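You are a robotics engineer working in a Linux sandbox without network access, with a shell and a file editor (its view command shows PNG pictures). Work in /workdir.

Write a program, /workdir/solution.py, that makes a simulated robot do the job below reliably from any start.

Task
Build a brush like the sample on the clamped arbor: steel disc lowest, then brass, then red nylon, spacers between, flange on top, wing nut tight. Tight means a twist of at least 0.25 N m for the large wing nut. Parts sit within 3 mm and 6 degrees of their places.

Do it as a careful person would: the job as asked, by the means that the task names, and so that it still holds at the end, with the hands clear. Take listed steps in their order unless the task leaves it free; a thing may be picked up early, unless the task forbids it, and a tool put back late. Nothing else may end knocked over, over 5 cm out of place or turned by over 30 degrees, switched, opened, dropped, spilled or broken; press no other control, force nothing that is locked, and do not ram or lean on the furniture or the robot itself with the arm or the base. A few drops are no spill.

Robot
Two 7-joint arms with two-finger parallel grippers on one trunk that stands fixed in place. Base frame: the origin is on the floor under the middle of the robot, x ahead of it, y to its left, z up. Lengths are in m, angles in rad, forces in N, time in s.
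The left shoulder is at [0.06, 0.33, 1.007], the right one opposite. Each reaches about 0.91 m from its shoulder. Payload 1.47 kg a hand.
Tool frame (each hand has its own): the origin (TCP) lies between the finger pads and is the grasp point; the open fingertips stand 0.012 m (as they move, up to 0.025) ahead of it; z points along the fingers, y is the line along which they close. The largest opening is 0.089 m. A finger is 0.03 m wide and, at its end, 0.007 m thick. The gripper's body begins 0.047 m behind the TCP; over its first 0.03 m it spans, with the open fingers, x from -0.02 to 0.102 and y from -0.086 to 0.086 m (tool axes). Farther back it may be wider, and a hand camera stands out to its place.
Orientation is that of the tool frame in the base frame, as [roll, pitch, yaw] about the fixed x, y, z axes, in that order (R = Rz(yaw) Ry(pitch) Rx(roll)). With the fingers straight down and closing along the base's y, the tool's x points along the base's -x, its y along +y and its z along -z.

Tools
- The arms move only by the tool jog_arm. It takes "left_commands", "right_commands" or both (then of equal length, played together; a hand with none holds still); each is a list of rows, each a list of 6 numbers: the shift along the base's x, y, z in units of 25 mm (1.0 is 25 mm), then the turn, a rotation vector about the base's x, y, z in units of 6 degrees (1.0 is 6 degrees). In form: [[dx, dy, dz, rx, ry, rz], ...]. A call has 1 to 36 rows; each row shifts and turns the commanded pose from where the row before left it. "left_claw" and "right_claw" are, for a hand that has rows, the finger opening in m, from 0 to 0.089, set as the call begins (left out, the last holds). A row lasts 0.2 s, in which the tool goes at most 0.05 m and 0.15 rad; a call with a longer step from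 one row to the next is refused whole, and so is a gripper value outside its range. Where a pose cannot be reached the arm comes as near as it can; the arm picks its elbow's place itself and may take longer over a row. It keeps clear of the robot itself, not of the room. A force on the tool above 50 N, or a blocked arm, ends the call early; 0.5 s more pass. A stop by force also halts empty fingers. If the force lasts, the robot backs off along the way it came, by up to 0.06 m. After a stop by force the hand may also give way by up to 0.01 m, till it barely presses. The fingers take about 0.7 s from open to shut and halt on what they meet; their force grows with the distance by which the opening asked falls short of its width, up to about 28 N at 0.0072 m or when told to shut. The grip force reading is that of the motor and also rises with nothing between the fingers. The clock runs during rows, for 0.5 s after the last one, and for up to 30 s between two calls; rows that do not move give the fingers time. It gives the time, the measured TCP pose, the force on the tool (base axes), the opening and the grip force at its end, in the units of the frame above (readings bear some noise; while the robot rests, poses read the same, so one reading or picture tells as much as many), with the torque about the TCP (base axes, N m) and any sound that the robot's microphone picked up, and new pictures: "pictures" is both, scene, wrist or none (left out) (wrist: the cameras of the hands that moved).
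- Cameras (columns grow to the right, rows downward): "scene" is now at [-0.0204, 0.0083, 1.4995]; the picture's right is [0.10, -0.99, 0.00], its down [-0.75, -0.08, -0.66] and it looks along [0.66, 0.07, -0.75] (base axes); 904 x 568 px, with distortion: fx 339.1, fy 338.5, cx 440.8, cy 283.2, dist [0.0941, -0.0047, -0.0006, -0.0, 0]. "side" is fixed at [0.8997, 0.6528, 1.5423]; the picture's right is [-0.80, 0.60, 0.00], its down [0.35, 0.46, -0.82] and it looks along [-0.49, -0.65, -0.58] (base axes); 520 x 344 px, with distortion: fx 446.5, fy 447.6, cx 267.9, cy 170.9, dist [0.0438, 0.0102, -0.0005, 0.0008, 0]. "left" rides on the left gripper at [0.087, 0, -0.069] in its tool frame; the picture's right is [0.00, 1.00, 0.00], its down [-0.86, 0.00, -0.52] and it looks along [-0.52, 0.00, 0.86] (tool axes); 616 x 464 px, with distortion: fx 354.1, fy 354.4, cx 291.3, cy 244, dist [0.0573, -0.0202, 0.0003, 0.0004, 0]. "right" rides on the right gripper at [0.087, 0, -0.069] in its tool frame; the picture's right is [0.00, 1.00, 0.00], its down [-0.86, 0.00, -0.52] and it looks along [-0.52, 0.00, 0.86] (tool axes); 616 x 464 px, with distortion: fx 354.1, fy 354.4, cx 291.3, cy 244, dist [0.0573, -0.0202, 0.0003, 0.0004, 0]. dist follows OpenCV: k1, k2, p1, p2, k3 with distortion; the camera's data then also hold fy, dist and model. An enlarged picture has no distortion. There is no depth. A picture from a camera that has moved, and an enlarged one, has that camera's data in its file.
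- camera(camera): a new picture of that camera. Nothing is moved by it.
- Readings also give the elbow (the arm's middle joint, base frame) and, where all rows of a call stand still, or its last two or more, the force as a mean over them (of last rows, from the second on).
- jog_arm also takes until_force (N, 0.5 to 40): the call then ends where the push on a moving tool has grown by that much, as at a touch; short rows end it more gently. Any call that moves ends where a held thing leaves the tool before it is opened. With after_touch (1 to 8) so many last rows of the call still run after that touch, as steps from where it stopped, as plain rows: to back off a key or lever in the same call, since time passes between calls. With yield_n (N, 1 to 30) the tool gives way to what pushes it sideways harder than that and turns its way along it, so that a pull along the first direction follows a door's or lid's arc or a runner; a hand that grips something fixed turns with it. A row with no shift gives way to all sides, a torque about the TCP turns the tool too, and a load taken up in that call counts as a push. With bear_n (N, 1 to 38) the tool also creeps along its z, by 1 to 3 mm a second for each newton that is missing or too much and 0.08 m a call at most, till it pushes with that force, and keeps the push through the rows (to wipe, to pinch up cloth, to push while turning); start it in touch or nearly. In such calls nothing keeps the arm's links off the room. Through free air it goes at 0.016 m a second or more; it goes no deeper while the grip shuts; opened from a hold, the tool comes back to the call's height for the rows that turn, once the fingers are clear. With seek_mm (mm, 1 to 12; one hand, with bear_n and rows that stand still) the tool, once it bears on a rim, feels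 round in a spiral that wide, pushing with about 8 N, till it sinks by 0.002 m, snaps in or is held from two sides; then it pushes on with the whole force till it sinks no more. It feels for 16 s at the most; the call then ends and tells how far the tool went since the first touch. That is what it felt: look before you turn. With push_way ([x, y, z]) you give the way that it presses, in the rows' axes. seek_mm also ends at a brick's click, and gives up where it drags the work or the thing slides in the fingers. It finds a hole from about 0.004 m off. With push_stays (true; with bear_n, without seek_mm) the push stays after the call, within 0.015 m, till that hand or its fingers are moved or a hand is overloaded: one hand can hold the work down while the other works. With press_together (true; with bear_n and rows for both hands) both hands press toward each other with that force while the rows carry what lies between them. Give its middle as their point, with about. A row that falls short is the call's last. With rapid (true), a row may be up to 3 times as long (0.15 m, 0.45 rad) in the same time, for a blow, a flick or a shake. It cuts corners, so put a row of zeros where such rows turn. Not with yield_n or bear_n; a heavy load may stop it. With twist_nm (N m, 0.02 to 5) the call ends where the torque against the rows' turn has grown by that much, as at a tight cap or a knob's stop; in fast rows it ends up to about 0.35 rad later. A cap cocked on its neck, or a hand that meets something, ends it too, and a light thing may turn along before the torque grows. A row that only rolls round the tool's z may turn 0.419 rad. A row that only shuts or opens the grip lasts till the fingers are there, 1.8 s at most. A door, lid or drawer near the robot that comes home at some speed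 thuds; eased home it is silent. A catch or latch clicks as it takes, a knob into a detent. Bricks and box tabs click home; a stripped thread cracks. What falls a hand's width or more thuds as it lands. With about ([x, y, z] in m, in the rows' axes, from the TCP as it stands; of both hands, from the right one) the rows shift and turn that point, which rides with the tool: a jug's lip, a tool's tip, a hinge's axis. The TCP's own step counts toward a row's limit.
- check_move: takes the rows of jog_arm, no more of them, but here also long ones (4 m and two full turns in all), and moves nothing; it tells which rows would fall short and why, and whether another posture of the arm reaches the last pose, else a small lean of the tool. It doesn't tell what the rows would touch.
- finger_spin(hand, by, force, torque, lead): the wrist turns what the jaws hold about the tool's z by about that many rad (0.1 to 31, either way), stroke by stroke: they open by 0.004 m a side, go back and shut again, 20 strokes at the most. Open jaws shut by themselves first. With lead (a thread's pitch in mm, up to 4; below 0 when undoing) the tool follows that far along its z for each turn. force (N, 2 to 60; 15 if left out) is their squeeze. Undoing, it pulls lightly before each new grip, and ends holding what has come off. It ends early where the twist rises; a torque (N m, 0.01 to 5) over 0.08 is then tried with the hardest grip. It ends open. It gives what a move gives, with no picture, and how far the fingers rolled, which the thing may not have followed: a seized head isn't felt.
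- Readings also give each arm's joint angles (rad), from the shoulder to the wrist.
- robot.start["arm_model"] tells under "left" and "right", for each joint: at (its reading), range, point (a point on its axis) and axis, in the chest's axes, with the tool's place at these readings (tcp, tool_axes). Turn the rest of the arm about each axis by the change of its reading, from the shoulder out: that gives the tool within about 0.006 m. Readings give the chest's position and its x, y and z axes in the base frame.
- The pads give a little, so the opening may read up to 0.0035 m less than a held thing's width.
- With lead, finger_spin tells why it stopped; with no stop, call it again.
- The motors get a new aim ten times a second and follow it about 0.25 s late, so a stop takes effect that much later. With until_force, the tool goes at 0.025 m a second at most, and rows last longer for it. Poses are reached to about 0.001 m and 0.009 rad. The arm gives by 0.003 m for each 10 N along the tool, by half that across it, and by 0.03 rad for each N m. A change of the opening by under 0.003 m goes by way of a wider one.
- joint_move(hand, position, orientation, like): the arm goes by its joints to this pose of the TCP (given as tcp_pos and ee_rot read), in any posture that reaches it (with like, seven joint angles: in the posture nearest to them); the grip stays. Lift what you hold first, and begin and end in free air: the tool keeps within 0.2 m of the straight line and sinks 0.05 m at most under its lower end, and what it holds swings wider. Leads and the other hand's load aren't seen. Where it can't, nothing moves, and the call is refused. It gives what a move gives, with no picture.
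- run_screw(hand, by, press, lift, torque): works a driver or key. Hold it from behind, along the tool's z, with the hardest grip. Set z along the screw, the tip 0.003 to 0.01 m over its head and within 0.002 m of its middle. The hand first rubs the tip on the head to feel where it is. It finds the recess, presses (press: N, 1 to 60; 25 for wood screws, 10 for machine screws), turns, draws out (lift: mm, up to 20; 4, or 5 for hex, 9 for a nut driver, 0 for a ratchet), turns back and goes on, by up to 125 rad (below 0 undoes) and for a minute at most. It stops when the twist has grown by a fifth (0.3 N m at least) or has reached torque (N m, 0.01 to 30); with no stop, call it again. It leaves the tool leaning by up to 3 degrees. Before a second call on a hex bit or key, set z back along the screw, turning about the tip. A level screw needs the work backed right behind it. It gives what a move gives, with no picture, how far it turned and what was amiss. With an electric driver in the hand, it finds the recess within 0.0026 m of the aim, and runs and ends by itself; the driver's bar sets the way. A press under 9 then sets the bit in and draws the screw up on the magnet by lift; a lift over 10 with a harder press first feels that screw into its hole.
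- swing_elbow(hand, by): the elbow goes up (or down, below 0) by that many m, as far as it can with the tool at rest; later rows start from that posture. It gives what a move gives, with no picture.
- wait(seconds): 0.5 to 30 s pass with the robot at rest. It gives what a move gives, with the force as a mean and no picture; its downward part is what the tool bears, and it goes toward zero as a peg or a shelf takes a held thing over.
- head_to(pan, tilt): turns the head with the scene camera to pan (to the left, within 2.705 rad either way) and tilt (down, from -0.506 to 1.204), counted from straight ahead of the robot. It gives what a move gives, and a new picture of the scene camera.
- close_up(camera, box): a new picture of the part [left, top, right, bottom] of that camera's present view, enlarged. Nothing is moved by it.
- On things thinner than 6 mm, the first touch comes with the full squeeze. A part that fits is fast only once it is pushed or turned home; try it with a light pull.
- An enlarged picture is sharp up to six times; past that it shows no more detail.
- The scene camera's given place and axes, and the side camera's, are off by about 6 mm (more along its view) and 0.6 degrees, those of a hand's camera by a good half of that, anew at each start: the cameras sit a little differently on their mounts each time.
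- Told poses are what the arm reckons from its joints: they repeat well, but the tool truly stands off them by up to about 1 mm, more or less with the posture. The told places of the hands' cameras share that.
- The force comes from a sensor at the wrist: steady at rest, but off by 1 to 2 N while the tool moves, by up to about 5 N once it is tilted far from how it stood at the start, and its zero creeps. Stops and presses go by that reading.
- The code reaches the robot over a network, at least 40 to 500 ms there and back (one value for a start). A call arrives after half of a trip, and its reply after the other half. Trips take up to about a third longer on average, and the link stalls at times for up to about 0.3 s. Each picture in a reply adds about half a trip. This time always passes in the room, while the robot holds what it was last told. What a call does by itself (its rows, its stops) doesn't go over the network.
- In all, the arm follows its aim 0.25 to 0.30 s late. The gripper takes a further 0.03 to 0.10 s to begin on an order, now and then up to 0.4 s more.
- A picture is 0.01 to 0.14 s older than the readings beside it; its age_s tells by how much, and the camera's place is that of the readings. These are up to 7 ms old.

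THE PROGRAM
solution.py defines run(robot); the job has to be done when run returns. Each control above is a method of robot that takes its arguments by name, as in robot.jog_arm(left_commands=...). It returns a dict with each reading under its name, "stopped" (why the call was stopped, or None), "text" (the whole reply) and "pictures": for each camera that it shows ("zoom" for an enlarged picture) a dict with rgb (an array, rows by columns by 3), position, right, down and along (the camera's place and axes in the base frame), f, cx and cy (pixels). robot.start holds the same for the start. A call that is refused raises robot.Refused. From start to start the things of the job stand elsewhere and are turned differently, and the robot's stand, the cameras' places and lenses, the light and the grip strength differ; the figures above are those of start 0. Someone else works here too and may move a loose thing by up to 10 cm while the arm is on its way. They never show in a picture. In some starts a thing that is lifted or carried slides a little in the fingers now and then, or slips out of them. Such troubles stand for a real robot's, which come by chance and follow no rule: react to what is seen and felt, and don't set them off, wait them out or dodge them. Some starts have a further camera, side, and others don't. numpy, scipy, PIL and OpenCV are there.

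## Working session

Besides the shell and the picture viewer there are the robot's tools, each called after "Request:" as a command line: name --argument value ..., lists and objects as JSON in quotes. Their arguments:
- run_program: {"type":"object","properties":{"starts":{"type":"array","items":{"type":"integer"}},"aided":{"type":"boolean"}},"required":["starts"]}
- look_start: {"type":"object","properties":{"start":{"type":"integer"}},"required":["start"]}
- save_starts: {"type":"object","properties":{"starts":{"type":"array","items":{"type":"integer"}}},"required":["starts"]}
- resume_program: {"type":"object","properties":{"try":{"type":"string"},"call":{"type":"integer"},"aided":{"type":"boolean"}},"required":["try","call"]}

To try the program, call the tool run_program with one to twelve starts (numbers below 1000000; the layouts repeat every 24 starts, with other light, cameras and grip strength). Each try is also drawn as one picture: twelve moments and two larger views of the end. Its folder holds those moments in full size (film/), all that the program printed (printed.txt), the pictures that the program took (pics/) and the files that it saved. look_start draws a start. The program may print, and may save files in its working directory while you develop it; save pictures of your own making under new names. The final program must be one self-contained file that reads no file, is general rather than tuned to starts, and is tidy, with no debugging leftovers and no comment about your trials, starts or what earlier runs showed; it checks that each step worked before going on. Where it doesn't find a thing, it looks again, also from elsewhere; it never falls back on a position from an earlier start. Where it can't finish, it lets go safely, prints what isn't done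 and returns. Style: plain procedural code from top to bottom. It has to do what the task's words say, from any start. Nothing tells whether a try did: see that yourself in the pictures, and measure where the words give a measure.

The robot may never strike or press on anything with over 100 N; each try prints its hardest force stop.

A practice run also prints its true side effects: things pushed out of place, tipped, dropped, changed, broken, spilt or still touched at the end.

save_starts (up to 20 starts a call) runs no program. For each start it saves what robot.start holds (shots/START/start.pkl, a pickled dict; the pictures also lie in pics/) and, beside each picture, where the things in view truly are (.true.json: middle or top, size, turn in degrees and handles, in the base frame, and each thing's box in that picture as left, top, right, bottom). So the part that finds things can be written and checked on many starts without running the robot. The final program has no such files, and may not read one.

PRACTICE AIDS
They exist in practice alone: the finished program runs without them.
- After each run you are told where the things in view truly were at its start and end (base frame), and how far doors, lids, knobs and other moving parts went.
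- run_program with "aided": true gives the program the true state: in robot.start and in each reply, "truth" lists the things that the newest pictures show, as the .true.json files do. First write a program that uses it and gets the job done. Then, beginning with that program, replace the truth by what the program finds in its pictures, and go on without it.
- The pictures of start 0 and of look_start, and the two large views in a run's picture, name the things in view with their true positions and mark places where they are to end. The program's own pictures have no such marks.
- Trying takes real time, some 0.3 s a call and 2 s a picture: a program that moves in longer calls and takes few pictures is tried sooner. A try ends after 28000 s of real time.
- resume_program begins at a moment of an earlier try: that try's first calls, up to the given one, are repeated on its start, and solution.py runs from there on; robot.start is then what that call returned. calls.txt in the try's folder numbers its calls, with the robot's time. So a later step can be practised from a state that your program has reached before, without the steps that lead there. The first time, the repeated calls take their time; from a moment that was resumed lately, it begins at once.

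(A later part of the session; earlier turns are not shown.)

Request:
run_program --starts '[240,241,242,243,244,245,246,247,248,249,250,251]' --aided true

```text
start 240: the program ran to its end; ended at 768 s after 308 calls; force stops 0; side effects: none; picture: runs/031_start240/film.png
truly, at the start (base frame, m): steel brush disc middle [0.479, -0.029, 0.855], turned -123.0 degrees; arbor spacer middle [0.475, -0.191, 0.854], turned -98.0 degrees; brass brush disc middle [0.593, 0.186, 0.855], turned -115.0 degrees; arbor spacer middle [0.469, 0.062, 0.854], turned -167.0 degrees; nylon brush disc middle [0.626, 0.055, 0.855], turned -12.0 degrees; clamping flange middle [0.578, -0.128, 0.854], turned -118.0 degrees; large wing nut middle [0.447, -0.138, 0.861], turned -74.0 degrees; mounted brush sample middle [0.558, -0.319, 0.915], turned -76.0 degrees
truly, at the end (base frame, m): steel brush disc middle [0.595, -0.06, 0.905], turned 39.0 degrees; arbor spacer middle [0.595, -0.061, 0.933], turned -38.0 degrees; brass brush disc middle [0.595, -0.06, 0.924], turned -136.0 degrees; arbor spacer middle [0.595, -0.06, 0.914], turned 165.0 degrees; nylon brush disc middle [0.595, -0.06, 0.943], turned -67.0 degrees; clamping flange middle [0.595, -0.06, 0.952], turned -24.0 degrees; large wing nut middle [0.595, -0.06, 0.967], turned -57.0 degrees; mounted brush sample middle [0.558, -0.319, 0.915], turned -76.0 degrees
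truly, parts that move: wire wheel switch turns from 0 (shut) to 35 (open) degrees: -0 at the start, -0 to -0 on the way, -0 at the end; wire wheel turns from 0 (shut) to 360 (open) degrees: 0 at the start, 0 to 0 on the way, 0 at the end
The brush is built and its wing nut is tight.

start 241: the program ran to its end; ended at 999 s after 408 calls; force stops 0; side effects: none; picture: runs/031_start241/film.png
truly, at the start (base frame, m): steel brush disc middle [0.569, 0.124, 0.855], turned -81.0 degrees; arbor spacer middle [0.638, -0.165, 0.854], turned -106.0 degrees; brass brush disc middle [0.614, 0.234, 0.855], turned -93.0 degrees; arbor spacer middle [0.673, 0.057, 0.854], turned -99.0 degrees; nylon brush disc middle [0.673, 0.135, 0.855], turned -110.0 degrees; clamping flange middle [0.647, -0.115, 0.854], turned -76.0 degrees; large wing nut middle [0.568, -0.057, 0.861], turned -83.0 degrees
truly, at the end (base frame, m): steel brush disc middle [0.645, -0.01, 0.905], turned -22.0 degrees; arbor spacer middle [0.645, -0.01, 0.914], turned 44.0 degrees; brass brush disc middle [0.645, -0.01, 0.924], turned -32.0 degrees; arbor spacer middle [0.645, -0.01, 0.933], turned 142.0 degrees; nylon brush disc middle [0.645, -0.01, 0.943], turned -35.0 degrees; clamping flange middle [0.645, -0.01, 0.952], turned 141.0 degrees; large wing nut middle [0.645, -0.01, 0.967], turned -9.0 degrees
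truly, parts that move: wire wheel switch turns from 0 (shut) to 35 (open) degrees: -0 at the start, -0 to -0 on the way, -0 at the end; wire wheel turns from 0 (shut) to 360 (open) degrees: 0 at the start, 0 to 0 on the way, 0 at the end
Setback: the brass part slipped out of the fingers
Setback: the spacer part slipped out of the fingers
The brush is built and its wing nut is tight.

start 242: the program ran to its end; ended at 774 s after 340 calls; force stops 0; side effects: none; picture: runs/031_start242/film.png
truly, at the start (base frame, m): steel brush disc middle [0.423, 0.046, 0.855], turned -97.0 degrees; arbor spacer middle [0.488, -0.109, 0.854], turned -62.0 degrees; brass brush disc middle [0.478, 0.193, 0.855], turned 1.0 degrees; arbor spacer middle [0.373, 0.128, 0.854], turned -84.0 degrees; nylon brush disc middle [0.629, 0.009, 0.855], turned -88.0 degrees; clamping flange middle [0.459, -0.175, 0.854], turned -3.0 degrees; large wing nut middle [0.377, -0.189, 0.861], turned -64.0 degrees; mounted brush sample middle [0.525, -0.262, 0.915], turned -97.0 degrees; safety goggles middle [0.63, -0.12, 0.887], turned -90.0 degrees
truly, at the end (base frame, m): steel brush disc middle [0.495, -0.01, 0.905], turned -176.0 degrees; arbor spacer middle [0.495, -0.01, 0.933], turned 118.0 degrees; brass brush disc middle [0.495, -0.01, 0.924], turned 70.0 degrees; arbor spacer middle [0.495, -0.01, 0.914], turned -44.0 degrees; nylon brush disc middle [0.495, -0.01, 0.943], turned -112.0 degrees; clamping flange middle [0.495, -0.01, 0.952], turned -97.0 degrees; large wing nut middle [0.495, -0.01, 0.967], turned 23.0 degrees; mounted brush sample middle [0.525, -0.262, 0.915], turned -97.0 degrees
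truly, parts that move: wire wheel switch turns from 0 (shut) to 35 (open) degrees: -0 at the start, -0 to -0 on the way, -0 at the end; wire wheel turns from 0 (shut) to 360 (open) degrees: 0 at the start, 0 to 0 on the way, 0 at the end
Setback: the spacer part no longer lies flat under the hand
Setback: the hand met something on its way down to the nylon part
The brush is built and its wing nut is tight.

start 243: the program ran to its end; ended at 791 s after 353 calls; force stops 0; side effects: none; picture: runs/031_start243/film.png
truly, at the start (base frame, m): steel brush disc middle [0.533, -0.049, 0.855], turned -115.0 degrees; arbor spacer middle [0.517, -0.113, 0.854], turned -100.0 degrees; brass brush disc middle [0.675, 0.096, 0.855], turned -115.0 degrees; arbor spacer middle [0.572, 0.063, 0.854], turned -111.0 degrees; nylon brush disc middle [0.63, -0.033, 0.855], turned -74.0 degrees; clamping flange middle [0.643, -0.232, 0.854], turned -99.0 degrees; large wing nut middle [0.558, -0.261, 0.861], turned -124.0 degrees
truly, at the end (base frame, m): steel brush disc middle [0.645, -0.11, 0.905], turned -122.0 degrees; arbor spacer middle [0.645, -0.11, 0.914], turned 98.0 degrees; brass brush disc middle [0.645, -0.11, 0.924], turned -95.0 degrees; arbor spacer middle [0.645, -0.11, 0.933], turned -129.0 degrees; nylon brush disc middle [0.645, -0.11, 0.943], turned 178.0 degrees; clamping flange middle [0.645, -0.11, 0.952], turned 141.0 degrees; large wing nut middle [0.645, -0.11, 0.967], turned 143.0 degrees
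truly, parts that move: wire wheel switch turns from 0 (shut) to 35 (open) degrees: -0 at the start, -0 to -0 on the way, -0 at the end; wire wheel turns from 0 (shut) to 360 (open) degrees: 0 at the start, 0 to 0 on the way, 0 at the end
The brush is built and its wing nut is tight.

start 244: the program ran to its end; ended at 823 s after 329 calls; force stops 0; side effects: none; picture: runs/031_start244/film.png
truly, at the start (base frame, m): steel brush disc middle [0.469, -0.05, 0.855], turned -72.0 degrees; arbor spacer middle [0.497, -0.246, 0.854], turned -52.0 degrees; brass brush disc middle [0.604, 0.122, 0.855], turned -57.0 degrees; arbor spacer middle [0.535, 0.154, 0.854], turned 107.0 degrees; nylon brush disc middle [0.632, -0.007, 0.855], turned -89.0 degrees; clamping flange middle [0.582, -0.208, 0.854], turned -64.0 degrees; large wing nut middle [0.476, -0.324, 0.861], turned -88.0 degrees; mounted brush sample middle [0.589, -0.379, 0.915], turned -83.0 degrees
truly, at the end (base frame, m): steel brush disc middle [0.595, -0.11, 0.905], turned -48.0 degrees; arbor spacer middle [0.595, -0.11, 0.933], turned -23.0 degrees; brass brush disc middle [0.595, -0.11, 0.924], turned -29.0 degrees; arbor spacer middle [0.595, -0.11, 0.914], turned 137.0 degrees; nylon brush disc middle [0.595, -0.11, 0.943], turned -46.0 degrees; clamping flange middle [0.595, -0.11, 0.952], turned 169.0 degrees; large wing nut middle [0.595, -0.11, 0.967], turned -6.0 degrees; mounted brush sample middle [0.589, -0.379, 0.915], turned -83.0 degrees
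truly, parts that move: wire wheel switch turns from 0 (shut) to 35 (open) degrees: -0 at the start, -0 to -0 on the way, -0 at the end; wire wheel turns from 0 (shut) to 360 (open) degrees: 0 at the start, 0 to 0 on the way, 0 at the end
Setback: the nut part no longer lies flat under the hand
The brush is built and its wing nut is tight.

start 245: the program ran to its end; ended at 675 s after 315 calls; force stops 0; side effects: none; picture: runs/031_start245/film.png
truly, at the start (base frame, m): steel brush disc middle [0.422, -0.031, 0.855], turned -96.0 degrees; arbor spacer middle [0.404, -0.2, 0.854], turned -78.0 degrees; brass brush disc middle [0.571, 0.12, 0.855], turned -105.0 degrees; arbor spacer middle [0.541, 0.033, 0.854], turned -102.0 degrees; nylon brush disc middle [0.629, -0.077, 0.855], turned 162.0 degrees; clamping flange middle [0.455, -0.118, 0.854], turned -115.0 degrees; large wing nut middle [0.426, -0.31, 0.861], turned -107.0 degrees
truly, at the end (base frame, m): steel brush disc middle [0.545, -0.11, 0.905], turned -72.0 degrees; arbor spacer middle [0.545, -0.111, 0.933], turned -50.0 degrees; brass brush disc middle [0.545, -0.11, 0.924], turned -42.0 degrees; arbor spacer middle [0.545, -0.11, 0.914], turned -117.0 degrees; nylon brush disc middle [0.545, -0.11, 0.943], turned 136.0 degrees; clamping flange middle [0.545, -0.11, 0.952], turned 127.0 degrees; large wing nut middle [0.545, -0.11, 0.967], turned 150.0 degrees; mounted brush sample middle [0.622, -0.361, 0.915], turned -96.0 degrees
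truly, parts that move: wire wheel switch turns from 0 (shut) to 35 (open) degrees: -0 at the start, -0 to -0 on the way, -0 at the end; wire wheel turns from 0 (shut) to 360 (open) degrees: 0 at the start, 0 to 0 on the way, 0 at the end
Setback: the brass part slipped out of the fingers
The brush is built and its wing nut is tight.

start 246: the program ran to its end; ended at 763 s after 339 calls; force stops 0; side effects: none; picture: runs/031_start246/film.png
truly, at the start (base frame, m): steel brush disc middle [0.437, 0.047, 0.855], turned -175.0 degrees; arbor spacer middle [0.487, -0.072, 0.854], turned -100.0 degrees; brass brush disc middle [0.56, 0.301, 0.855], turned -69.0 degrees; arbor spacer middle [0.431, 0.237, 0.854], turned -124.0 degrees; nylon brush disc middle [0.517, 0.197, 0.855], turned -170.0 degrees; clamping flange middle [0.55, 0.001, 0.854], turned -80.0 degrees; large wing nut middle [0.418, -0.052, 0.861], turned -83.0 degrees; mounted brush sample middle [0.441, -0.175, 0.915], turned -111.0 degrees
truly, at the end (base frame, m): steel brush disc middle [0.545, 0.09, 0.905], turned 175.0 degrees; arbor spacer middle [0.545, 0.09, 0.914], turned -127.0 degrees; brass brush disc middle [0.545, 0.09, 0.924], turned -90.0 degrees; arbor spacer middle [0.545, 0.09, 0.933], turned -145.0 degrees; nylon brush disc middle [0.545, 0.09, 0.943], turned -157.0 degrees; clamping flange middle [0.545, 0.09, 0.952], turned -102.0 degrees; large wing nut middle [0.545, 0.09, 0.967], turned 97.0 degrees; mounted brush sample middle [0.441, -0.175, 0.915], turned -111.0 degrees
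truly, parts that move: wire wheel switch turns from 0 (shut) to 35 (open) degrees: -0 at the start, -0 to -0 on the way, -0 at the end; wire wheel turns from 0 (shut) to 360 (open) degrees: 0 at the start, 0 to 0 on the way, 0 at the end
Setback: the spacer part no longer lies flat under the hand
The brush is built and its wing nut is tight.

start 247: the program ran to its end; ended at 907 s after 391 calls; force stops 0; side effects: none; picture: runs/031_start247/film.png
truly, at the start (base frame, m): steel brush disc middle [0.536, 0.008, 0.855], turned -79.0 degrees; arbor spacer middle [0.57, -0.179, 0.854], turned -75.0 degrees; brass brush disc middle [0.615, 0.21, 0.855], turned -66.0 degrees; arbor spacer middle [0.566, 0.12, 0.854], turned -108.0 degrees; nylon brush disc middle [0.499, 0.102, 0.855], turned -71.0 degrees; clamping flange middle [0.586, -0.124, 0.854], turned -47.0 degrees; large wing nut middle [0.457, -0.059, 0.861], turned 77.0 degrees; mounted brush sample middle [0.651, -0.263, 0.915], turned -91.0 degrees; safety goggles middle [0.73, -0.12, 0.887], turned -90.0 degrees
truly, at the end (base frame, m): steel brush disc middle [0.595, -0.01, 0.905], turned -114.0 degrees; arbor spacer middle [0.595, -0.01, 0.933], turned 141.0 degrees; brass brush disc middle [0.595, -0.01, 0.924], turned -64.0 degrees; arbor spacer middle [0.595, -0.01, 0.914], turned 112.0 degrees; nylon brush disc middle [0.595, -0.01, 0.943], turned -105.0 degrees; clamping flange middle [0.595, -0.01, 0.952], turned 72.0 degrees; large wing nut middle [0.595, -0.01, 0.967], turned -88.0 degrees
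truly, parts that move: wire wheel switch turns from 0 (shut) to 35 (open) degrees: -0 at the start, -0 to -0 on the way, -0 at the end; wire wheel turns from 0 (shut) to 360 (open) degrees: 0 at the start, 0 to 0 on the way, 0 at the end
Setback: the steel part no longer lies flat under the hand
Setback: the spacer part slipped out of the fingers
Setback: the nylon part slipped out of the fingers
The brush is built and its wing nut is tight.

start 248: the program ran to its end; ended at 913 s after 377 calls; force stops 0; side effects: none; picture: runs/031_start248/film.png
truly, at the start (base frame, m): steel brush disc middle [0.429, -0.058, 0.855], turned -93.0 degrees; arbor spacer middle [0.412, -0.115, 0.854], turned 100.0 degrees; brass brush disc middle [0.562, 0.179, 0.855], turned -98.0 degrees; arbor spacer middle [0.464, 0.041, 0.854], turned -50.0 degrees; nylon brush disc middle [0.576, 0.025, 0.855], turned -117.0 degrees; clamping flange middle [0.558, -0.202, 0.854], turned -55.0 degrees; large wing nut middle [0.484, -0.272, 0.861], turned -48.0 degrees; steel bar middle [0.64, 0.13, 0.856], turned -90.0 degrees
truly, at the end (base frame, m): steel brush disc middle [0.545, -0.06, 0.905], turned 50.0 degrees; arbor spacer middle [0.545, -0.06, 0.914], turned 131.0 degrees; brass brush disc middle [0.545, -0.06, 0.924], turned -34.0 degrees; arbor spacer middle [0.545, -0.06, 0.933], turned 3.0 degrees; nylon brush disc middle [0.545, -0.06, 0.943], turned -143.0 degrees; clamping flange middle [0.545, -0.06, 0.952], turned -13.0 degrees; large wing nut middle [0.545, -0.06, 0.967], turned 155.0 degrees; mounted brush sample middle [0.587, -0.313, 0.915], turned -106.0 degrees
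truly, parts that move: wire wheel switch turns from 0 (shut) to 35 (open) degrees: -0 at the start, -0 to -0 on the way, -0 at the end; wire wheel turns from 0 (shut) to 360 (open) degrees: 0 at the start, 0 to 0 on the way, 0 at the end
Setback: the brass part no longer lies flat under the hand
The brush is built and its wing nut is tight.

start 249: the program ran to its end; ended at 846 s after 375 calls; force stops 0; side effects: none; picture: runs/031_start249/film.png
truly, at the start (base frame, m): steel brush disc middle [0.55, 0.012, 0.855], turned -74.0 degrees; arbor spacer middle [0.489, -0.062, 0.854], turned -97.0 degrees; brass brush disc middle [0.678, 0.19, 0.855], turned -86.0 degrees; arbor spacer middle [0.486, 0.13, 0.854], turned -92.0 degrees; nylon brush disc middle [0.675, 0.067, 0.855], turned -120.0 degrees; clamping flange middle [0.614, -0.103, 0.854], turned 174.0 degrees; large wing nut middle [0.536, -0.229, 0.861], turned 180.0 degrees
truly, at the end (base frame, m): steel brush disc middle [0.645, -0.01, 0.905], turned 170.0 degrees; arbor spacer middle [0.645, -0.01, 0.914], turned -153.0 degrees; brass brush disc middle [0.645, -0.01, 0.924], turned -71.0 degrees; arbor spacer middle [0.645, -0.01, 0.933], turned 15.0 degrees; nylon brush disc middle [0.645, -0.01, 0.943], turned -165.0 degrees; clamping flange middle [0.645, -0.01, 0.952], turned -153.0 degrees; large wing nut middle [0.645, -0.01, 0.967], turned 157.0 degrees
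truly, parts that move: wire wheel switch turns from 0 (shut) to 35 (open) degrees: -0 at the start, -0 to -0 on the way, -0 at the end; wire wheel turns from 0 (shut) to 360 (open) degrees: 0 at the start, 0 to 0 on the way, 0 at the end
Setback: the flange part no longer lies flat under the hand
The brush is built and its wing nut is tight.

start 250: the program ran to its end; ended at 548 s after 198 calls; force stops 0; side effects: none; picture: runs/031_start250/film.png
truly, at the start (base frame, m): steel brush disc middle [0.35, 0.42, 0.855], turned -51.0 degrees; arbor spacer middle [0.522, 0.35, 0.854], turned -46.0 degrees; brass brush disc middle [0.298, 0.606, 0.855], turned 50.0 degrees; arbor spacer middle [0.382, 0.586, 0.854], turned -124.0 degrees; nylon brush disc middle [0.482, 0.529, 0.855], turned -45.0 degrees; clamping flange middle [0.454, 0.367, 0.854], turned -30.0 degrees; large wing nut middle [0.434, 0.277, 0.861], turned 72.0 degrees; mounted brush sample middle [0.579, 0.308, 0.915], turned -45.0 degrees; safety goggles middle [0.636, 0.467, 0.887], turned -45.0 degrees; steel bar middle [0.396, 0.651, 0.856], turned -45.0 degrees; wire wheel middle [0.635, 0.708, 0.98], turned to 0.0 degrees (shut 0.0, open 360.0); steel bar middle [0.431, 0.686, 0.856], turned -42.0 degrees
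truly, at the end (base frame, m): steel brush disc middle [0.463, 0.449, 0.905], turned -93.0 degrees; arbor spacer middle [0.642, 0.693, 0.854], turned 107.0 degrees; brass brush disc middle [0.463, 0.449, 0.924], turned 27.0 degrees; arbor spacer middle [0.463, 0.449, 0.914], turned -165.0 degrees; nylon brush disc middle [0.482, 0.529, 0.855], turned -45.0 degrees; clamping flange middle [0.454, 0.367, 0.854], turned -30.0 degrees; large wing nut middle [0.434, 0.277, 0.861], turned 72.0 degrees; steel bar middle [0.396, 0.651, 0.856], turned -45.0 degrees; mounted brush sample middle [0.579, 0.308, 0.915], turned -45.0 degrees; safety goggles middle [0.636, 0.467, 0.887], turned -45.0 degrees; steel bar middle [0.431, 0.686, 0.856], turned -42.0 degrees
truly, parts that move: wire wheel turns from 0 (shut) to 360 (open) degrees: 0 at the start, 0 to 0 on the way, 0 at the end; wire wheel switch turns from 0 (shut) to 35 (open) degrees: -0 at the start, -0 to -0 on the way, -0 at the end
Setback: the spacer part no longer lies where it was
Setback: the spacer part no longer lies where it was
Setback: the spacer part no longer lies where it was
Setback: the spacer part no longer lies where it was
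Setback: the spacer part no longer lies where it was
Setback: the spacer part no longer lies where it was
Setback: the spacer part no longer lies where it was
Setback: the spacer part no longer lies where it was
Setback: the spacer part no longer lies where it was
Setback: the spacer part no longer lies where it was
Not done: the spacer part could not be put on. Still missing: spacer, nylon, flange, tight nut.

start 251: the program ran to its end; ended at 688 s after 304 calls; force stops 0; side effects: none; picture: runs/031_start251/film.png
truly, at the start (base frame, m): steel brush disc middle [0.455, 0.07, 0.855], turned -72.0 degrees; arbor spacer middle [0.437, -0.076, 0.854], turned -59.0 degrees; brass brush disc middle [0.528, 0.287, 0.855], turned 75.0 degrees; arbor spacer middle [0.46, 0.172, 0.854], turned -97.0 degrees; nylon brush disc middle [0.566, 0.183, 0.855], turned -68.0 degrees; clamping flange middle [0.557, -0.091, 0.854], turned 94.0 degrees; large wing nut middle [0.538, -0.15, 0.861], turned 104.0 degrees; mounted brush sample middle [0.457, -0.227, 0.915], turned -65.0 degrees; safety goggles middle [0.68, -0.07, 0.887], turned -90.0 degrees
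truly, at the end (base frame, m): steel brush disc middle [0.545, 0.04, 0.905], turned -106.0 degrees; arbor spacer middle [0.545, 0.04, 0.933], turned -79.0 degrees; brass brush disc middle [0.545, 0.04, 0.924], turned 83.0 degrees; arbor spacer middle [0.545, 0.04, 0.914], turned -94.0 degrees; nylon brush disc middle [0.545, 0.04, 0.943], turned -95.0 degrees; clamping flange middle [0.545, 0.04, 0.952], turned -144.0 degrees; large wing nut middle [0.545, 0.04, 0.967], turned 102.0 degrees; mounted brush sample middle [0.457, -0.227, 0.915], turned -65.0 degrees
truly, parts that move: wire wheel switch turns from 0 (shut) to 35 (open) degrees: -0 at the start, -0 to -0 on the way, -0 at the end; wire wheel turns from 0 (shut) to 360 (open) degrees: 0 at the start, 0 to 0 on the way, 0 at the end
The brush is built and its wing nut is tight.
```

```bash
cd /workdir; cat runs/031_start250/log.txt | cut -c1-200; cut -c1-230 runs/031_start250/moves.txt | sed -n '75,125p'
```

```text
[22] survey left 850.47 [463.63 449.55] ['brass', 'spacer', 'flange', 'spacer', 'steel', 'nylon', 'nut']
[25] grip steel None [0.76 0.  ] 0.0
[28] close 0.0 [ 0.26 -0.11] 0.54
[37] held steel [ 0.09 -0.2  14.04] 0.53 24.04
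[39] tip steel -12.31
[40] seat steel -0.11
[45] felt 9.46
[49] grip spacer None [0.81 0.  ] 0.01
[52] close 0.0 [0.69 0.13] 0.94
[61] held spacer [-0.22 -0.44 17.6 ] 0.49 26.6
[63] tip spacer -12.17
[64] seat spacer -0.27
[72] felt 8.36
[76] grip brass None [0.44 0.  ] 0.0
[79] close 0.0 [ 0.48 -0.06] 0.67
[88] held brass [-0.21 -0.18 14.34] 0.62 24.34
[91] tip brass -12.51
[92] seat brass -0.31
[98] felt 9.26
[102] grip spacer None [ 2.63 -0.17] 0.84
[105] close 0.0 [-0.71  0.83] 0.83
[112] aside [0.56 0.61] -0.54 -0.17 0.0
[121] toppled spacer 0.28 []
[121] PRINT Setback: the spacer part no longer lies where it was
[123] toppled spacer 0.28 []
[125] toppled spacer 0.28 []
[127] toppled spacer 0.28 []
[131] toppled spacer 0.28 []
[131] PRINT Setback: the spacer part no longer lies where it was
[133] toppled spacer 0.28 []
[135] toppled spacer 0.28 [(array([0.69, 0.42]), np.float64(5.4))]
[137] toppled spacer 0.28 []
[137] PRINT Setback: the spacer part no longer lies where it was
[139] toppled spacer 0.28 []
[141] toppled spacer 0.28 []
[143] toppled spacer 0.32 [(array([0.51, 0.4 ]), np.float64(0.7000000000000001))]
[145] toppled spacer 0.28 []
[145] PRINT Setback: the spacer part no longer lies where it was
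[147] toppled spacer 0.28 []
[149] toppled spacer 0.28 [(array([0.69, 0.42]), np.float64(5.4))]
[151] toppled spacer 0.28 []
[151] PRINT Setback: the spacer part no longer lies where it was
[153] toppled spacer 0.28 []
[155] toppled spacer 0.28 []
[157] toppled spacer 0.28 []
[161] toppled spacer 0.28 []
[161] PRINT Setback: the spacer part no longer lies where it was
[163] toppled spacer 0.28 []
[165] toppled spacer 0.28 [(array([0.69, 0.42]), np.float64(5.4))]
[167] toppled spacer 0.28 []
[167] PRINT Setback: the spacer part no longer lies where it was
[169] toppled spacer 0.28 []
[171] toppled spacer 0.28 []
[173] toppled spacer 0.28 []
[177] toppled spacer 0.28 []
[177] PRINT Setback: the spacer part no longer lies where it was
[179] toppled spacer 0.28 []
[181] toppled spacer 0.28 []
[183] toppled spacer 0.28 []
[187] toppled spacer 0.28 []
[187] PRINT Setback: the spacer part no longer lies where it was
[189] toppled spacer 0.28 []
[191] toppled spacer 0.28 []
[193] toppled spacer 0.28 []
[197] toppled spacer 0.28 []
[197] PRINT Setback: the spacer part no longer lies where it was
[197] PRINT Not done: the spacer part could not be put on. Still missing: spacer, nylon, flange, tight nut.
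93 let_go l 237.3 [0.4642, 0.4491, 0.9435] [-3.14, -0.005, 0.045] F [0.3, 0.0, 0.1] Tz 0.01 w 0.0661 q [0.848, -0.295, -1.066, 2.253, -0.298, 1.049, -0.002] {'left_claw': 0.066} []
94 move l 239.7 [0.4642, 0.4493, 1.0403] [3.138, -0.002, 0.045] F [0.2, -0.2, -0.2] Tz 0.0 w 0.0661 q [0.82, -0.37, -0.949, 2.028, -0.304, 1.346, 0.021] {} []
95 move l 241.2 [0.4637, 0.4499, 1.0401] [-3.136, 0.003, 0.024] F [0.2, -0.1, -0.2] Tz 0.0 w 0.0141 q [0.822, -0.368, -0.949, 2.026, -0.311, 1.351, 0.002] {'left_claw': 0.014} []
96 move l 242.7 [0.4636, 0.4486, 1.0216] [3.14, -0.002, 0.025] F [0.1, -0.1, 0.5] Tz 0.01 w 0.0141 q [0.817, -0.368, -0.96, 2.08, -0.309, 1.292, 0.002] {} []
97 move l 244.2 [0.4639, 0.4501, 1.0215] [3.14, -0.002, 0.025] F [0.3, 0.0, 0.1] Tz 0.0 w 0.0141 q [0.815, -0.367, -0.963, 2.079, -0.309, 1.292, -0.002] {} []
98 move l 250.3 [0.4634, 0.4499, 0.9539] [3.14, -0.002, 0.025] F [0.1, 0.0, 0.7] Tz 0.01 w 0.0141 q [0.841, -0.309, -1.052, 2.229, -0.3, 1.087, -0.023] {'until_force': 4} ["stopped in row 26 (left hand): the force on the tool chan
99 move l 252.6 [0.4637, 0.4496, 1.0409] [3.142, 0.007, 0.025] F [0.1, -0.2, -0.1] Tz 0.0 w 0.0141 q [0.801, -0.354, -0.935, 2.023, -0.291, 1.351, -0.012] {} []
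100 move l 254.8 [0.477, 0.3498, 1.0403] [-3.14, -0.504, 0.049] F [0.4, 0.2, 0.1] Tz 0.01 w 0.0889 q [0.641, -0.691, -0.59, 2.508, -0.609, 0.791, 0.457] {'left_claw': 0.0888} []
102 move l 258.1 [0.5234, 0.3507, 1.0403] [3.138, 0.002, 0.047] F [0.2, -0.1, 0.0] Tz 0.01 w 0.0361 q [0.895, -0.086, -0.906, 1.887, -0.066, 1.309, 0.056] {'left_claw': 0.036} []
103 move l 263.7 [0.5153, 0.3554, 1.04] [-3.137, 0.166, 2.63] F [0.3, -0.2, 0.4] Tz 0.0 w 0.0361 q [0.578, -0.232, -0.616, 2.066, -0.047, 1.126, 2.613] {} []
104 move l 270.2 [0.5151, 0.3549, 0.9127] [-3.138, 0.169, 2.631] F [0.4, -0.1, 0.6] Tz 0.0 w 0.0361 q [0.616, -0.091, -0.698, 2.327, 0.058, 0.747, 2.505] {'until_force': 4} []
106 move l 272.5 [0.514, 0.3564, 0.9108] [3.136, 0.173, 2.629] F [0.0, 0.0, 0.4] Tz 0.0 w 0.0361 q [0.613, -0.096, -0.698, 2.34, 0.047, 0.73, 2.51] {} []
107 move l 275.0 [0.5137, 0.3567, 0.8854] [-3.138, 0.169, 2.63] F [0.4, 0.1, 0.4] Tz -0.01 w 0.0361 q [0.614, -0.031, -0.705, 2.363, 0.126, 0.668, 2.445] {'until_force': 4} []
108 move l 278.3 [0.5144, 0.3565, 0.8768] [-3.138, 0.169, 2.63] F [0.1, -0.1, 0.9] Tz 0.0 w 0.0361 q [0.613, -0.009, -0.703, 2.37, 0.154, 0.646, 2.423] {'until_force': 3} ["stopped in row 12 (left hand): the force on the tool chan
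109 move l 279.9 [0.5127, 0.3566, 0.8778] [3.136, 0.173, 2.637] F [0.2, 0.0, 0.2] Tz 0.0 w 0.0361 q [0.614, -0.023, -0.702, 2.382, 0.131, 0.634, 2.449] {} []
110 squeeze l 281.2 [0.5126, 0.3567, 0.8786] [3.136, 0.173, 2.637] F [0.1, 0.0, 0.3] Tz 0.0 w 0.0213 q [0.613, -0.024, -0.702, 2.382, 0.127, 0.637, 2.452] {'left_claw': 0.0019999999999999983} []
111 move l 284.5 [0.5129, 0.3569, 1.04] [-3.14, 0.003, 2.639] F [0.2, -0.1, -0.1] Tz 0.0 w 0.0213 q [0.579, -0.108, -0.609, 1.929, -0.059, 1.3, 2.628] {} []
112 move l 290.0 [0.5648, 0.6134, 1.04] [-3.138, -0.002, 0.01] F [0.4, 0.0, 0.4] Tz 0.0 w 0.0213 q [-0.005, 0.429, -0.679, 1.361, 0.265, 1.44, -0.663] {} []
113 move l 291.8 [0.5728, 0.6131, 1.0403] [3.133, 0.0, -0.028] F [0.5, -0.1, 0.3] Tz 0.01 w 0.0213 q [-0.033, 0.464, -0.661, 1.306, 0.288, 1.47, -0.702] {} []
114 move l 293.6 [0.5729, 0.6135, 1.041] [-3.136, 0.167, -0.028] F [0.6, 0.0, 0.1] Tz 0.0 w 0.0213 q [-0.105, 0.639, -0.642, 1.021, 0.257, 1.71, -0.677] {} []
115 move l 297.1 [0.5734, 0.613, 0.9875] [-3.136, 0.165, -0.028] F [0.6, -0.2, 0.6] Tz 0.0 w 0.0213 q [-0.058, 0.614, -0.634, 1.222, 0.243, 1.539, -0.674] {'until_force': 4} ["stopped in row 13 (left hand): the force on the tool c
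116 let_go l 298.9 [0.5733, 0.6132, 0.9875] [-3.136, 0.165, -0.028] F [0.4, 0.0, 0.5] Tz 0.01 w 0.0357 q [-0.058, 0.614, -0.634, 1.222, 0.244, 1.539, -0.674] {'left_claw': 0.036} []
117 move l 300.9 [0.5731, 0.6131, 1.0405] [3.14, 0.011, -0.028] F [0.4, 0.2, 0.1] Tz 0.0 w 0.0357 q [-0.047, 0.468, -0.637, 1.293, 0.267, 1.477, -0.689] {} []
118 move l 303.9 [0.5247, 0.591, 1.0405] [-3.138, -0.503, 0.508] F [0.4, -0.1, 0.5] Tz 0.06 w 0.0885 q [0.162, -0.194, -0.644, 2.187, -0.211, 0.616, 0.148] {'left_claw': 0.0888} []
120 move l 307.1 [0.6049, 0.6698, 1.0399] [3.138, -0.503, 0.562] F [0.0, 0.1, 0.4] Tz 0.04 w 0.0885 q [0.077, 0.264, -0.703, 1.761, 0.278, 0.686, -0.175] {'left_claw': 0.0888} []
122 move l 314.1 [0.3839, 0.4049, 1.0906] [3.141, -0.501, 0.223] F [0.3, -0.2, 0.3] Tz 0.05 w 0.0885 q [0.141, -0.953, -0.246, 2.574, -0.332, 1.021, 0.274] {'left_claw': 0.0888} []
124 move l 319.8 [0.5375, 0.3271, 1.0907] [3.14, -0.501, -0.003] F [0.1, 0.3, 0.3] Tz -0.01 w 0.0885 q [0.375, -0.394, -0.321, 2.243, -0.201, 0.78, 0.15] {'left_claw': 0.0888} []
126 move l 326.6 [0.3112, 0.543, 1.0911] [-3.141, -0.501, 0.705] F [0.5, 0.0, 0.1] Tz 0.07 w 0.0885 q [-0.15, -1.009, -0.351, 2.566, -0.49, 1.093, 0.415] {'left_claw': 0.0888} []
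128 move l 332.7 [0.4943, 0.5021, 1.0903] [3.14, -0.496, 0.379] F [0.3, 0.1, 0.4] Tz 0.03 w 0.0885 q [0.18, -0.461, -0.471, 2.264, -0.332, 0.815, 0.248] {'left_claw': 0.0888} []
130 move l 336.6 [0.6034, 0.6699, 1.0399] [-3.141, -0.503, 0.56] F [0.3, 0.1, 0.1] Tz 0.05 w 0.0885 q [0.087, 0.262, -0.714, 1.766, 0.276, 0.684, -0.176] {'left_claw': 0.0888} []
132 move l 343.7 [0.3837, 0.4048, 1.0908] [-3.14, -0.498, 0.227] F [0.1, 0.0, 0.4] Tz 0.03 w 0.0885 q [0.169, -0.956, -0.262, 2.571, -0.356, 1.033, 0.298] {'left_claw': 0.0888} []
134 move l 349.7 [0.5372, 0.328, 1.09] [-3.141, -0.503, -0.002] F [0.2, -0.1, 0.3] Tz 0.04 w 0.0885 q [0.387, -0.398, -0.333, 2.246, -0.213, 0.777, 0.159] {'left_claw': 0.0888} []
136 move l 355.3 [0.6445, 0.4098, 1.0406] [-3.138, -0.497, 0.124] F [0.2, 0.2, -0.2] Tz 0.01 w 0.0885 q [0.358, 0.04, -0.499, 1.979, 0.037, 0.63, -0.037] {'left_claw': 0.0888} []
138 move l 361.7 [0.3834, 0.4047, 1.0897] [3.135, -0.497, 0.234] F [0.4, -0.4, 0.4] Tz 0.08 w 0.0885 q [0.168, -0.958, -0.264, 2.574, -0.353, 1.03, 0.3] {'left_claw': 0.0888} []
140 move l 367.6 [0.5379, 0.3275, 1.0905] [-3.136, -0.501, -0.005] F [0.0, 0.3, 0.1] Tz 0.0 w 0.0885 q [0.407, -0.398, -0.347, 2.243, -0.227, 0.782, 0.168] {'left_claw': 0.0888} []
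142 move l 374.5 [0.3109, 0.5424, 1.0906] [-3.142, -0.503, 0.696] F [0.4, 0.2, -0.1] Tz 0.05 w 0.0885 q [-0.115, -1.025, -0.372, 2.566, -0.518, 1.105, 0.431] {'left_claw': 0.0888} []
144 move l 380.7 [0.4694, 0.3905, 1.0407] [3.138, -0.499, 0.155] F [0.0, 0.2, 0.0] Tz 0.01 w 0.0885 q [0.295, -0.628, -0.391, 2.531, -0.391, 0.728, 0.302] {'left_claw': 0.0888} []
146 move l 386.4 [0.3834, 0.4046, 1.0898] [3.142, -0.497, 0.227] F [0.4, 0.2, 0.1] Tz 0.02 w 0.0885 q [0.192, -0.963, -0.278, 2.573, -0.377, 1.038, 0.316] {'left_claw': 0.0888} []
148 move l 392.4 [0.5378, 0.3279, 1.0904] [-3.138, -0.506, -0.005] F [-0.2, 0.2, 0.4] Tz 0.01 w 0.0885 q [0.447, -0.405, -0.382, 2.244, -0.25, 0.78, 0.185] {'left_claw': 0.0888} []
150 move l 398.4 [0.6448, 0.4096, 1.0404] [3.141, -0.494, 0.131] F [0.2, 0.6, 0.1] Tz -0.01 w 0.0885 q [0.424, 0.045, -0.567, 1.974, 0.045, 0.637, -0.035] {'left_claw': 0.0888} []
152 move l 405.1 [0.3838, 0.4043, 1.0911] [3.142, -0.503, 0.23] F [0.2, 0.2, 0.1] Tz 0.02 w 0.0885 q [0.213, -0.969, -0.288, 2.571, -0.396, 1.042, 0.335] {'left_claw': 0.0888} []
154 move l 411.1 [0.5368, 0.3274, 1.0907] [3.14, -0.501, -0.005] F [0.0, 0.2, -0.1] Tz 0.01 w 0.0885 q [0.449, -0.407, -0.384, 2.241, -0.244, 0.789, 0.18] {'left_claw': 0.0888} []
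156 move l 418.0 [0.311, 0.5432, 1.0905] [3.137, -0.499, 0.705] F [0.4, 0.3, 0.2] Tz 0.05 w 0.0885 q [-0.084, -1.031, -0.391, 2.56, -0.541, 1.119, 0.457] {'left_claw': 0.0888} []
158 move l 424.2 [0.4936, 0.5027, 1.0903] [-3.14, -0.501, 0.377] F [-0.1, 0.4, 0.1] Tz 0.01 w 0.0885 q [0.26, -0.485, -0.536, 2.264, -0.393, 0.827, 0.29] {'left_claw': 0.0888} []
160 move l 428.0 [0.6044, 0.6698, 1.0406] [-3.138, -0.501, 0.553] F [0.1, 0.5, 0.1] Tz 0.02 w 0.0885 q [0.166, 0.286, -0.806, 1.756, 0.328, 0.7, -0.215] {'left_claw': 0.0888} []
162 move l 435.2 [0.3831, 0.4048, 1.0913] [-3.14, -0.494, 0.23] F [0.4, 0.4, 0.0] Tz 0.01 w 0.0885 q [0.237, -0.97, -0.302, 2.562, -0.414, 1.061, 0.353] {'left_claw': 0.0888} []
164 move l 441.4 [0.5377, 0.328, 1.0904] [3.137, -0.504, 0.002] F [-0.1, 0.1, 0.0] Tz 0.01 w 0.0885 q [0.476, -0.41, -0.408, 2.244, -0.26, 0.782, 0.195] {'left_claw': 0.0888} []
166 move l 447.4 [0.645, 0.4096, 1.0408] [3.141, -0.497, 0.133] F [0.3, 0.4, 0.3] Tz 0.0 w 0.0885 q [0.456, 0.044, -0.599, 1.976, 0.045, 0.632, -0.035] {'left_claw': 0.0888} []
168 move l 454.2 [0.3838, 0.4035, 1.0901] [3.14, -0.501, 0.22] F [0.4, 0.2, 0.3] Tz 0.03 w 0.0885 q [0.255, -0.979, -0.314, 2.569, -0.424, 1.054, 0.353] {'left_claw': 0.0888} []
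170 move l 460.3 [0.5374, 0.3276, 1.0909] [-3.136, -0.498, -0.002] F [-0.1, 0.1, 0.6] Tz 0.01 w 0.0885 q [0.489, -0.408, -0.414, 2.236, -0.274, 0.798, 0.208] {'left_claw': 0.0888} []
172 move l 467.3 [0.3113, 0.5432, 1.0905] [3.137, -0.503, 0.705] F [0.4, 0.0, 0.0] Tz 0.07 w 0.0885 q [-0.052, -1.044, -0.407, 2.56, -0.567, 1.129, 0.478] {'left_claw': 0.0888} []
```

View /workdir/runs/031_start250/film.png

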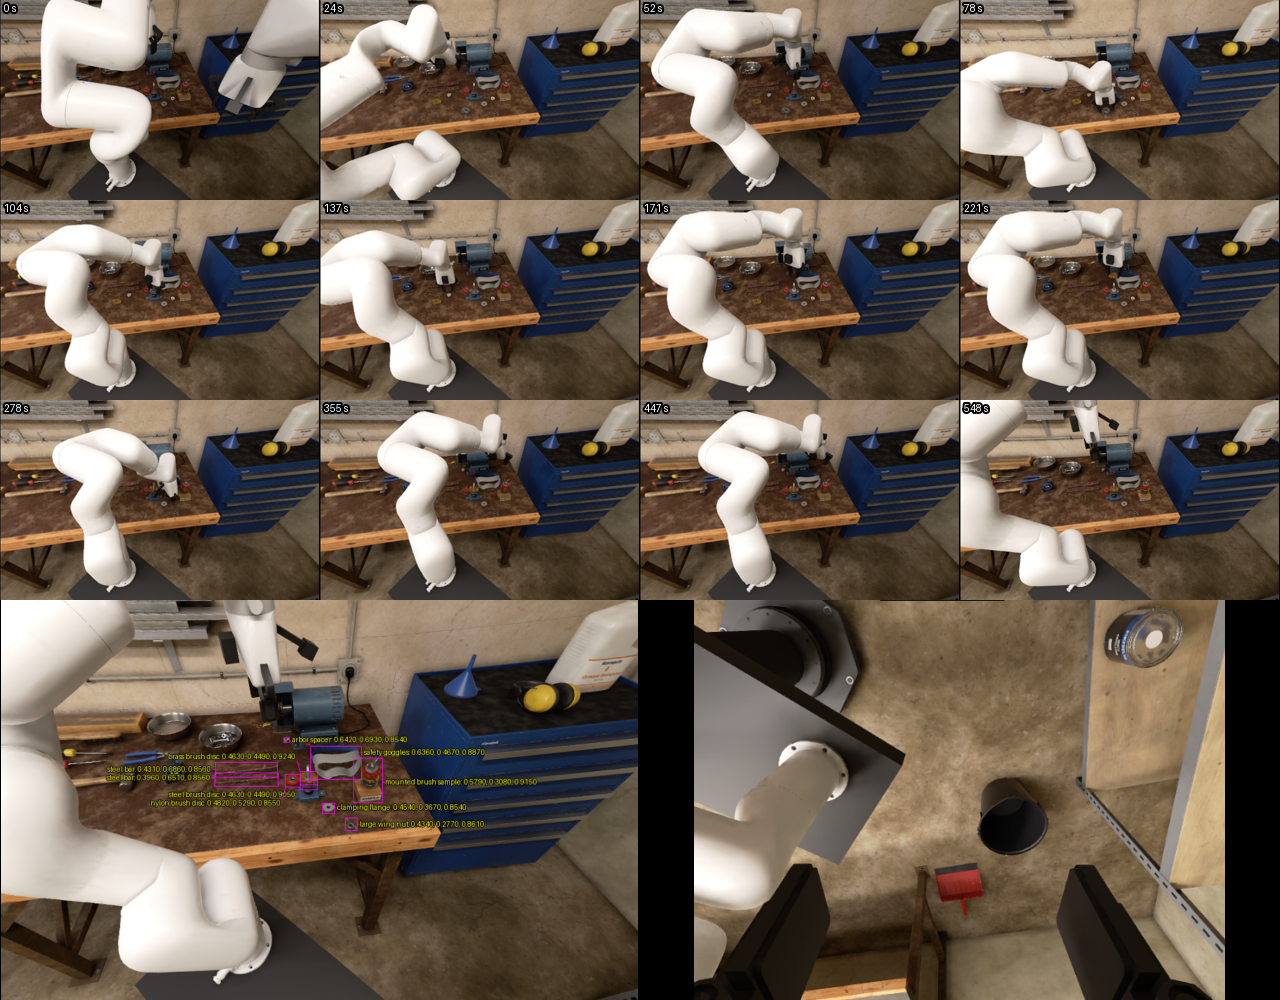

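```bash
cd /workdir && cat dv.py; grep -h -B3 -A4 "met something" runs/031_start242/log.txt | cut -c1-200; n=$(grep "met something" runs/031_start242/log.txt | sed 's/\[\([0-9]*\)\].*/\1/'); awk -v n=$n '$1>n-8 && $1<n+12' runs/031_start242/moves.txt | cut -c1-260; grep -h "grip\b" runs/031*/log.txt | awk '$NF>0.1'; grep -c aside runs/031*/log.txt
```

```text
import pickle,sys,cv2,numpy as np
# dv.py cols filter run...   filter is a python expression on v
ims=[]
for f in sys.argv[3:]:
    j=pickle.load(open(f'/workdir/runs/{f}/dev.pkl','rb'))
    for i,v in enumerate(j['all']):
        n=v['n'];by=v['by']
        if eval(sys.argv[2]):
            im=cv2.imdecode(v['jpg'],1); m=cv2.imdecode(v['mask'],0); im[m==0,1]//=2
            cv2.putText(im,f"{f} {n} {by}",(5,18),0,.55,(255,255,0),1); ims.append(im)
n=int(sys.argv[1])
while len(ims)%n: ims.append(ims[0]*0)
im=np.vstack([np.hstack(ims[k:k+n]) for k in range(0,len(ims),n)])[...,::-1]
if im.shape[1]>1900: im=cv2.resize(im,None,fx=1848/im.shape[1],fy=1848/im.shape[1],interpolation=cv2.INTER_AREA)
cv2.imwrite('/workdir/pics/a.png',im)
[149] seat spacer 0.15
[156] felt 8.98
[160] grip nylon None [2.09 0.  ] 0.12
[162] PRINT Setback: the hand met something on its way down to the nylon part
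[166] grip nylon None [1.14 0.  ] 0.03
[169] close 0.0 [ 0.61 -0.21] 0.74
[178] held nylon [ 0.28 -0.02 13.94] 0.64 23.94
[180] tip nylon -10.49
155 move r 369.4 [0.4954, -0.009, 1.0212] [3.14, 0.003, 0.759] F [0.0, 0.0, 0.0] Tz 0.0 w 0.0136 q [0.042, 0.272, 0.691, 1.611, -0.18, 1.326, 0.0] {} []
156 move r 374.2 [0.4951, -0.0094, 0.9633] [-3.142, -0.002, 0.754] F [0.0, 0.3, 0.4] Tz 0.0 w 0.0136 q [0.042, 0.293, 0.672, 1.752, -0.197, 1.162, 0.019] {'until_force': 4} ["stopped in row 21 (right hand): the force on the tool changed by as much as was asked
157 move r 376.0 [0.4948, -0.0097, 1.04] [3.14, -0.004, 0.754] F [-0.3, -0.4, -0.1] Tz 0.0 w 0.0136 q [0.054, 0.258, 0.677, 1.571, -0.166, 1.368, -0.005] {} []
158 move r 378.2 [0.5911, -0.0112, 1.0403] [-3.138, -0.501, 0.536] F [0.7, 0.1, -0.5] Tz 0.02 w 0.0884 q [-0.031, 0.159, 0.606, 1.861, -0.15, 0.653, 0.105] {'right_claw': 0.0888} []
160 move r 380.7 [0.6297, 0.0105, 1.0404] [-3.14, -0.022, 0.538] F [-0.1, 0.3, 0.0] Tz 0.0 w 0.0655 q [0.379, 0.871, 0.487, 0.593, -0.372, 1.705, 0.11] {'right_claw': 0.066} []
161 move r 384.4 [0.6296, 0.0102, 1.0404] [3.119, 0.002, 2.089] F [0.1, 0.2, -0.1] Tz 0.0 w 0.0655 q [0.34, 0.89, 0.627, 0.59, -0.487, 1.723, -1.412] {} []
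162 move r 390.3 [0.6298, 0.0108, 0.9216] [3.136, 0.002, 2.087] F [-1.2, -0.5, 1.7] Tz 0.01 w 0.0653 q [0.154, 0.845, 0.695, 1.091, -0.515, 1.361, -1.314] {'until_force': 4} ["stopped in row 27 (right hand): the force on the tool changed by as much as was aske
163 move r 392.5 [0.6296, 0.01, 1.0401] [3.124, -0.003, 2.086] F [0.0, 0.3, 0.5] Tz 0.0 w 0.0655 q [0.347, 0.911, 0.648, 0.553, -0.506, 1.745, -1.412] {} []
164 move r 396.5 [0.5912, -0.0123, 1.0402] [-3.14, -0.496, 0.536] F [0.4, 0.7, -0.4] Tz -0.03 w 0.0884 q [-0.007, 0.155, 0.578, 1.859, -0.14, 0.658, 0.094] {'right_claw': 0.0888} []
166 move r 399.0 [0.6289, 0.0104, 1.0396] [3.134, -0.028, 0.541] F [0.2, 0.5, 0.2] Tz 0.01 w 0.0655 q [0.356, 0.841, 0.51, 0.658, -0.386, 1.674, 0.12] {'right_claw': 0.066} []
167 move r 401.3 [0.6302, 0.0105, 1.0408] [3.134, -0.021, 1.14] F [0.3, 0.3, 0.3] Tz 0.0 w 0.0655 q [0.368, 0.899, 0.557, 0.553, -0.429, 1.731, -0.483] {} []
168 move r 407.8 [0.6302, 0.0108, 0.9034] [3.14, 0.0, 1.138] F [0.3, 0.2, 0.1] Tz 0.0 w 0.0655 q [0.192, 0.834, 0.604, 1.122, -0.452, 1.307, -0.389] {'until_force': 4} []
170 move r 409.5 [0.6301, 0.0108, 0.9035] [3.14, 0.0, 1.138] F [0.2, 0.0, -0.1] Tz -0.01 w 0.0655 q [0.192, 0.834, 0.604, 1.122, -0.452, 1.307, -0.389] {} []
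171 move r 411.6 [0.63, 0.0093, 0.8775] [-3.141, 0.002, 1.148] F [-0.1, -0.2, -0.2] Tz 0.0 w 0.0655 q [0.182, 0.85, 0.595, 1.173, -0.461, 1.248, -0.389] {'until_force': 4} []
172 move r 414.3 [0.6307, 0.0099, 0.8702] [-3.14, -0.005, 1.138] F [-0.3, 0.0, 0.5] Tz -0.01 w 0.0655 q [0.18, 0.857, 0.592, 1.183, -0.459, 1.227, -0.38] {'until_force': 3} ["stopped in row 11 (right hand): the force on the tool changed by as much as was asked
173 move r 415.5 [0.6295, 0.0111, 0.8743] [3.142, 0.004, 1.138] F [0.1, 0.1, 0.0] Tz 0.01 w 0.0655 q [0.188, 0.855, 0.588, 1.171, -0.461, 1.244, -0.379] {} []
[157] grip flange None [-2.21  0.  ] 0.42
[183] grip nut None [-1.53  0.  ] 0.18
[154] grip spacer None [0.54 0.  ] 1.59
[259] grip flange None [3.12 0.  ] 0.23
[283] grip nut None [-1.73  0.  ] 0.22
[103] grip spacer None [2.28 0.  ] 0.69
[112] grip spacer None [-0.45  0.17] 1.77
[133] grip spacer None [-0.32  0.  ] 0.5
[160] grip nylon None [2.09 0.  ] 0.12
[190] grip flange None [2.34 0.  ] 0.14
[218] grip nut None [-1.41  0.  ] 0.3
[170] grip nylon None [2.29 0.  ] 0.14
[196] grip flange None [2.47 0.  ] 0.36
[128] grip nylon None [-0.32  0.  ] 0.4
[155] grip flange None [2.6 0. ] 0.77
[182] grip nut None [1.59 0.  ] 0.13
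[191] grip nut None [ 2.   -0.17] 1.38
[113] grip spacer None [0.02 0.  ] 0.19
[185] grip nut None [1.58 0.  ] 0.29
[86] grip brass None [-0.  0.] 0.12
[160] grip flange None [-2.31 -0.17] 1.01
[206] grip nut None [1.67 0.  ] 0.72
[23] grip steel None [0.18 0.  ] 0.46
[32] grip steel None [0.18 0.  ] 0.35
[146] grip spacer None [2.68 0.  ] 0.57
[256] grip nut None [1.59 0.  ] 1.73
[25] grip steel None [-1.96  0.  ] 0.27
[158] grip spacer None [-0.29  0.  ] 0.43
[183] grip nylon None [1.08 0.  ] 0.36
[208] grip flange None [-0.42  0.17] 1.05
[227] grip flange None [-0.37  0.  ] 0.13
[55] grip spacer None [1.57 0.  ] 0.89
[144] grip spacer None [-1.25  0.  ] 1.29
[102] grip spacer None [ 2.63 -0.17] 0.84
[155] grip flange None [-2.69  0.  ] 0.11
runs/031_start240/log.txt:0
runs/031_start241/log.txt:3
runs/031_start242/log.txt:1
runs/031_start243/log.txt:1
runs/031_start244/log.txt:1
runs/031_start245/log.txt:0
runs/031_start246/log.txt:1
runs/031_start247/log.txt:1
runs/031_start248/log.txt:2
runs/031_start249/log.txt:2
runs/031_start250/log.txt:1
runs/031_start251/log.txt:0
```

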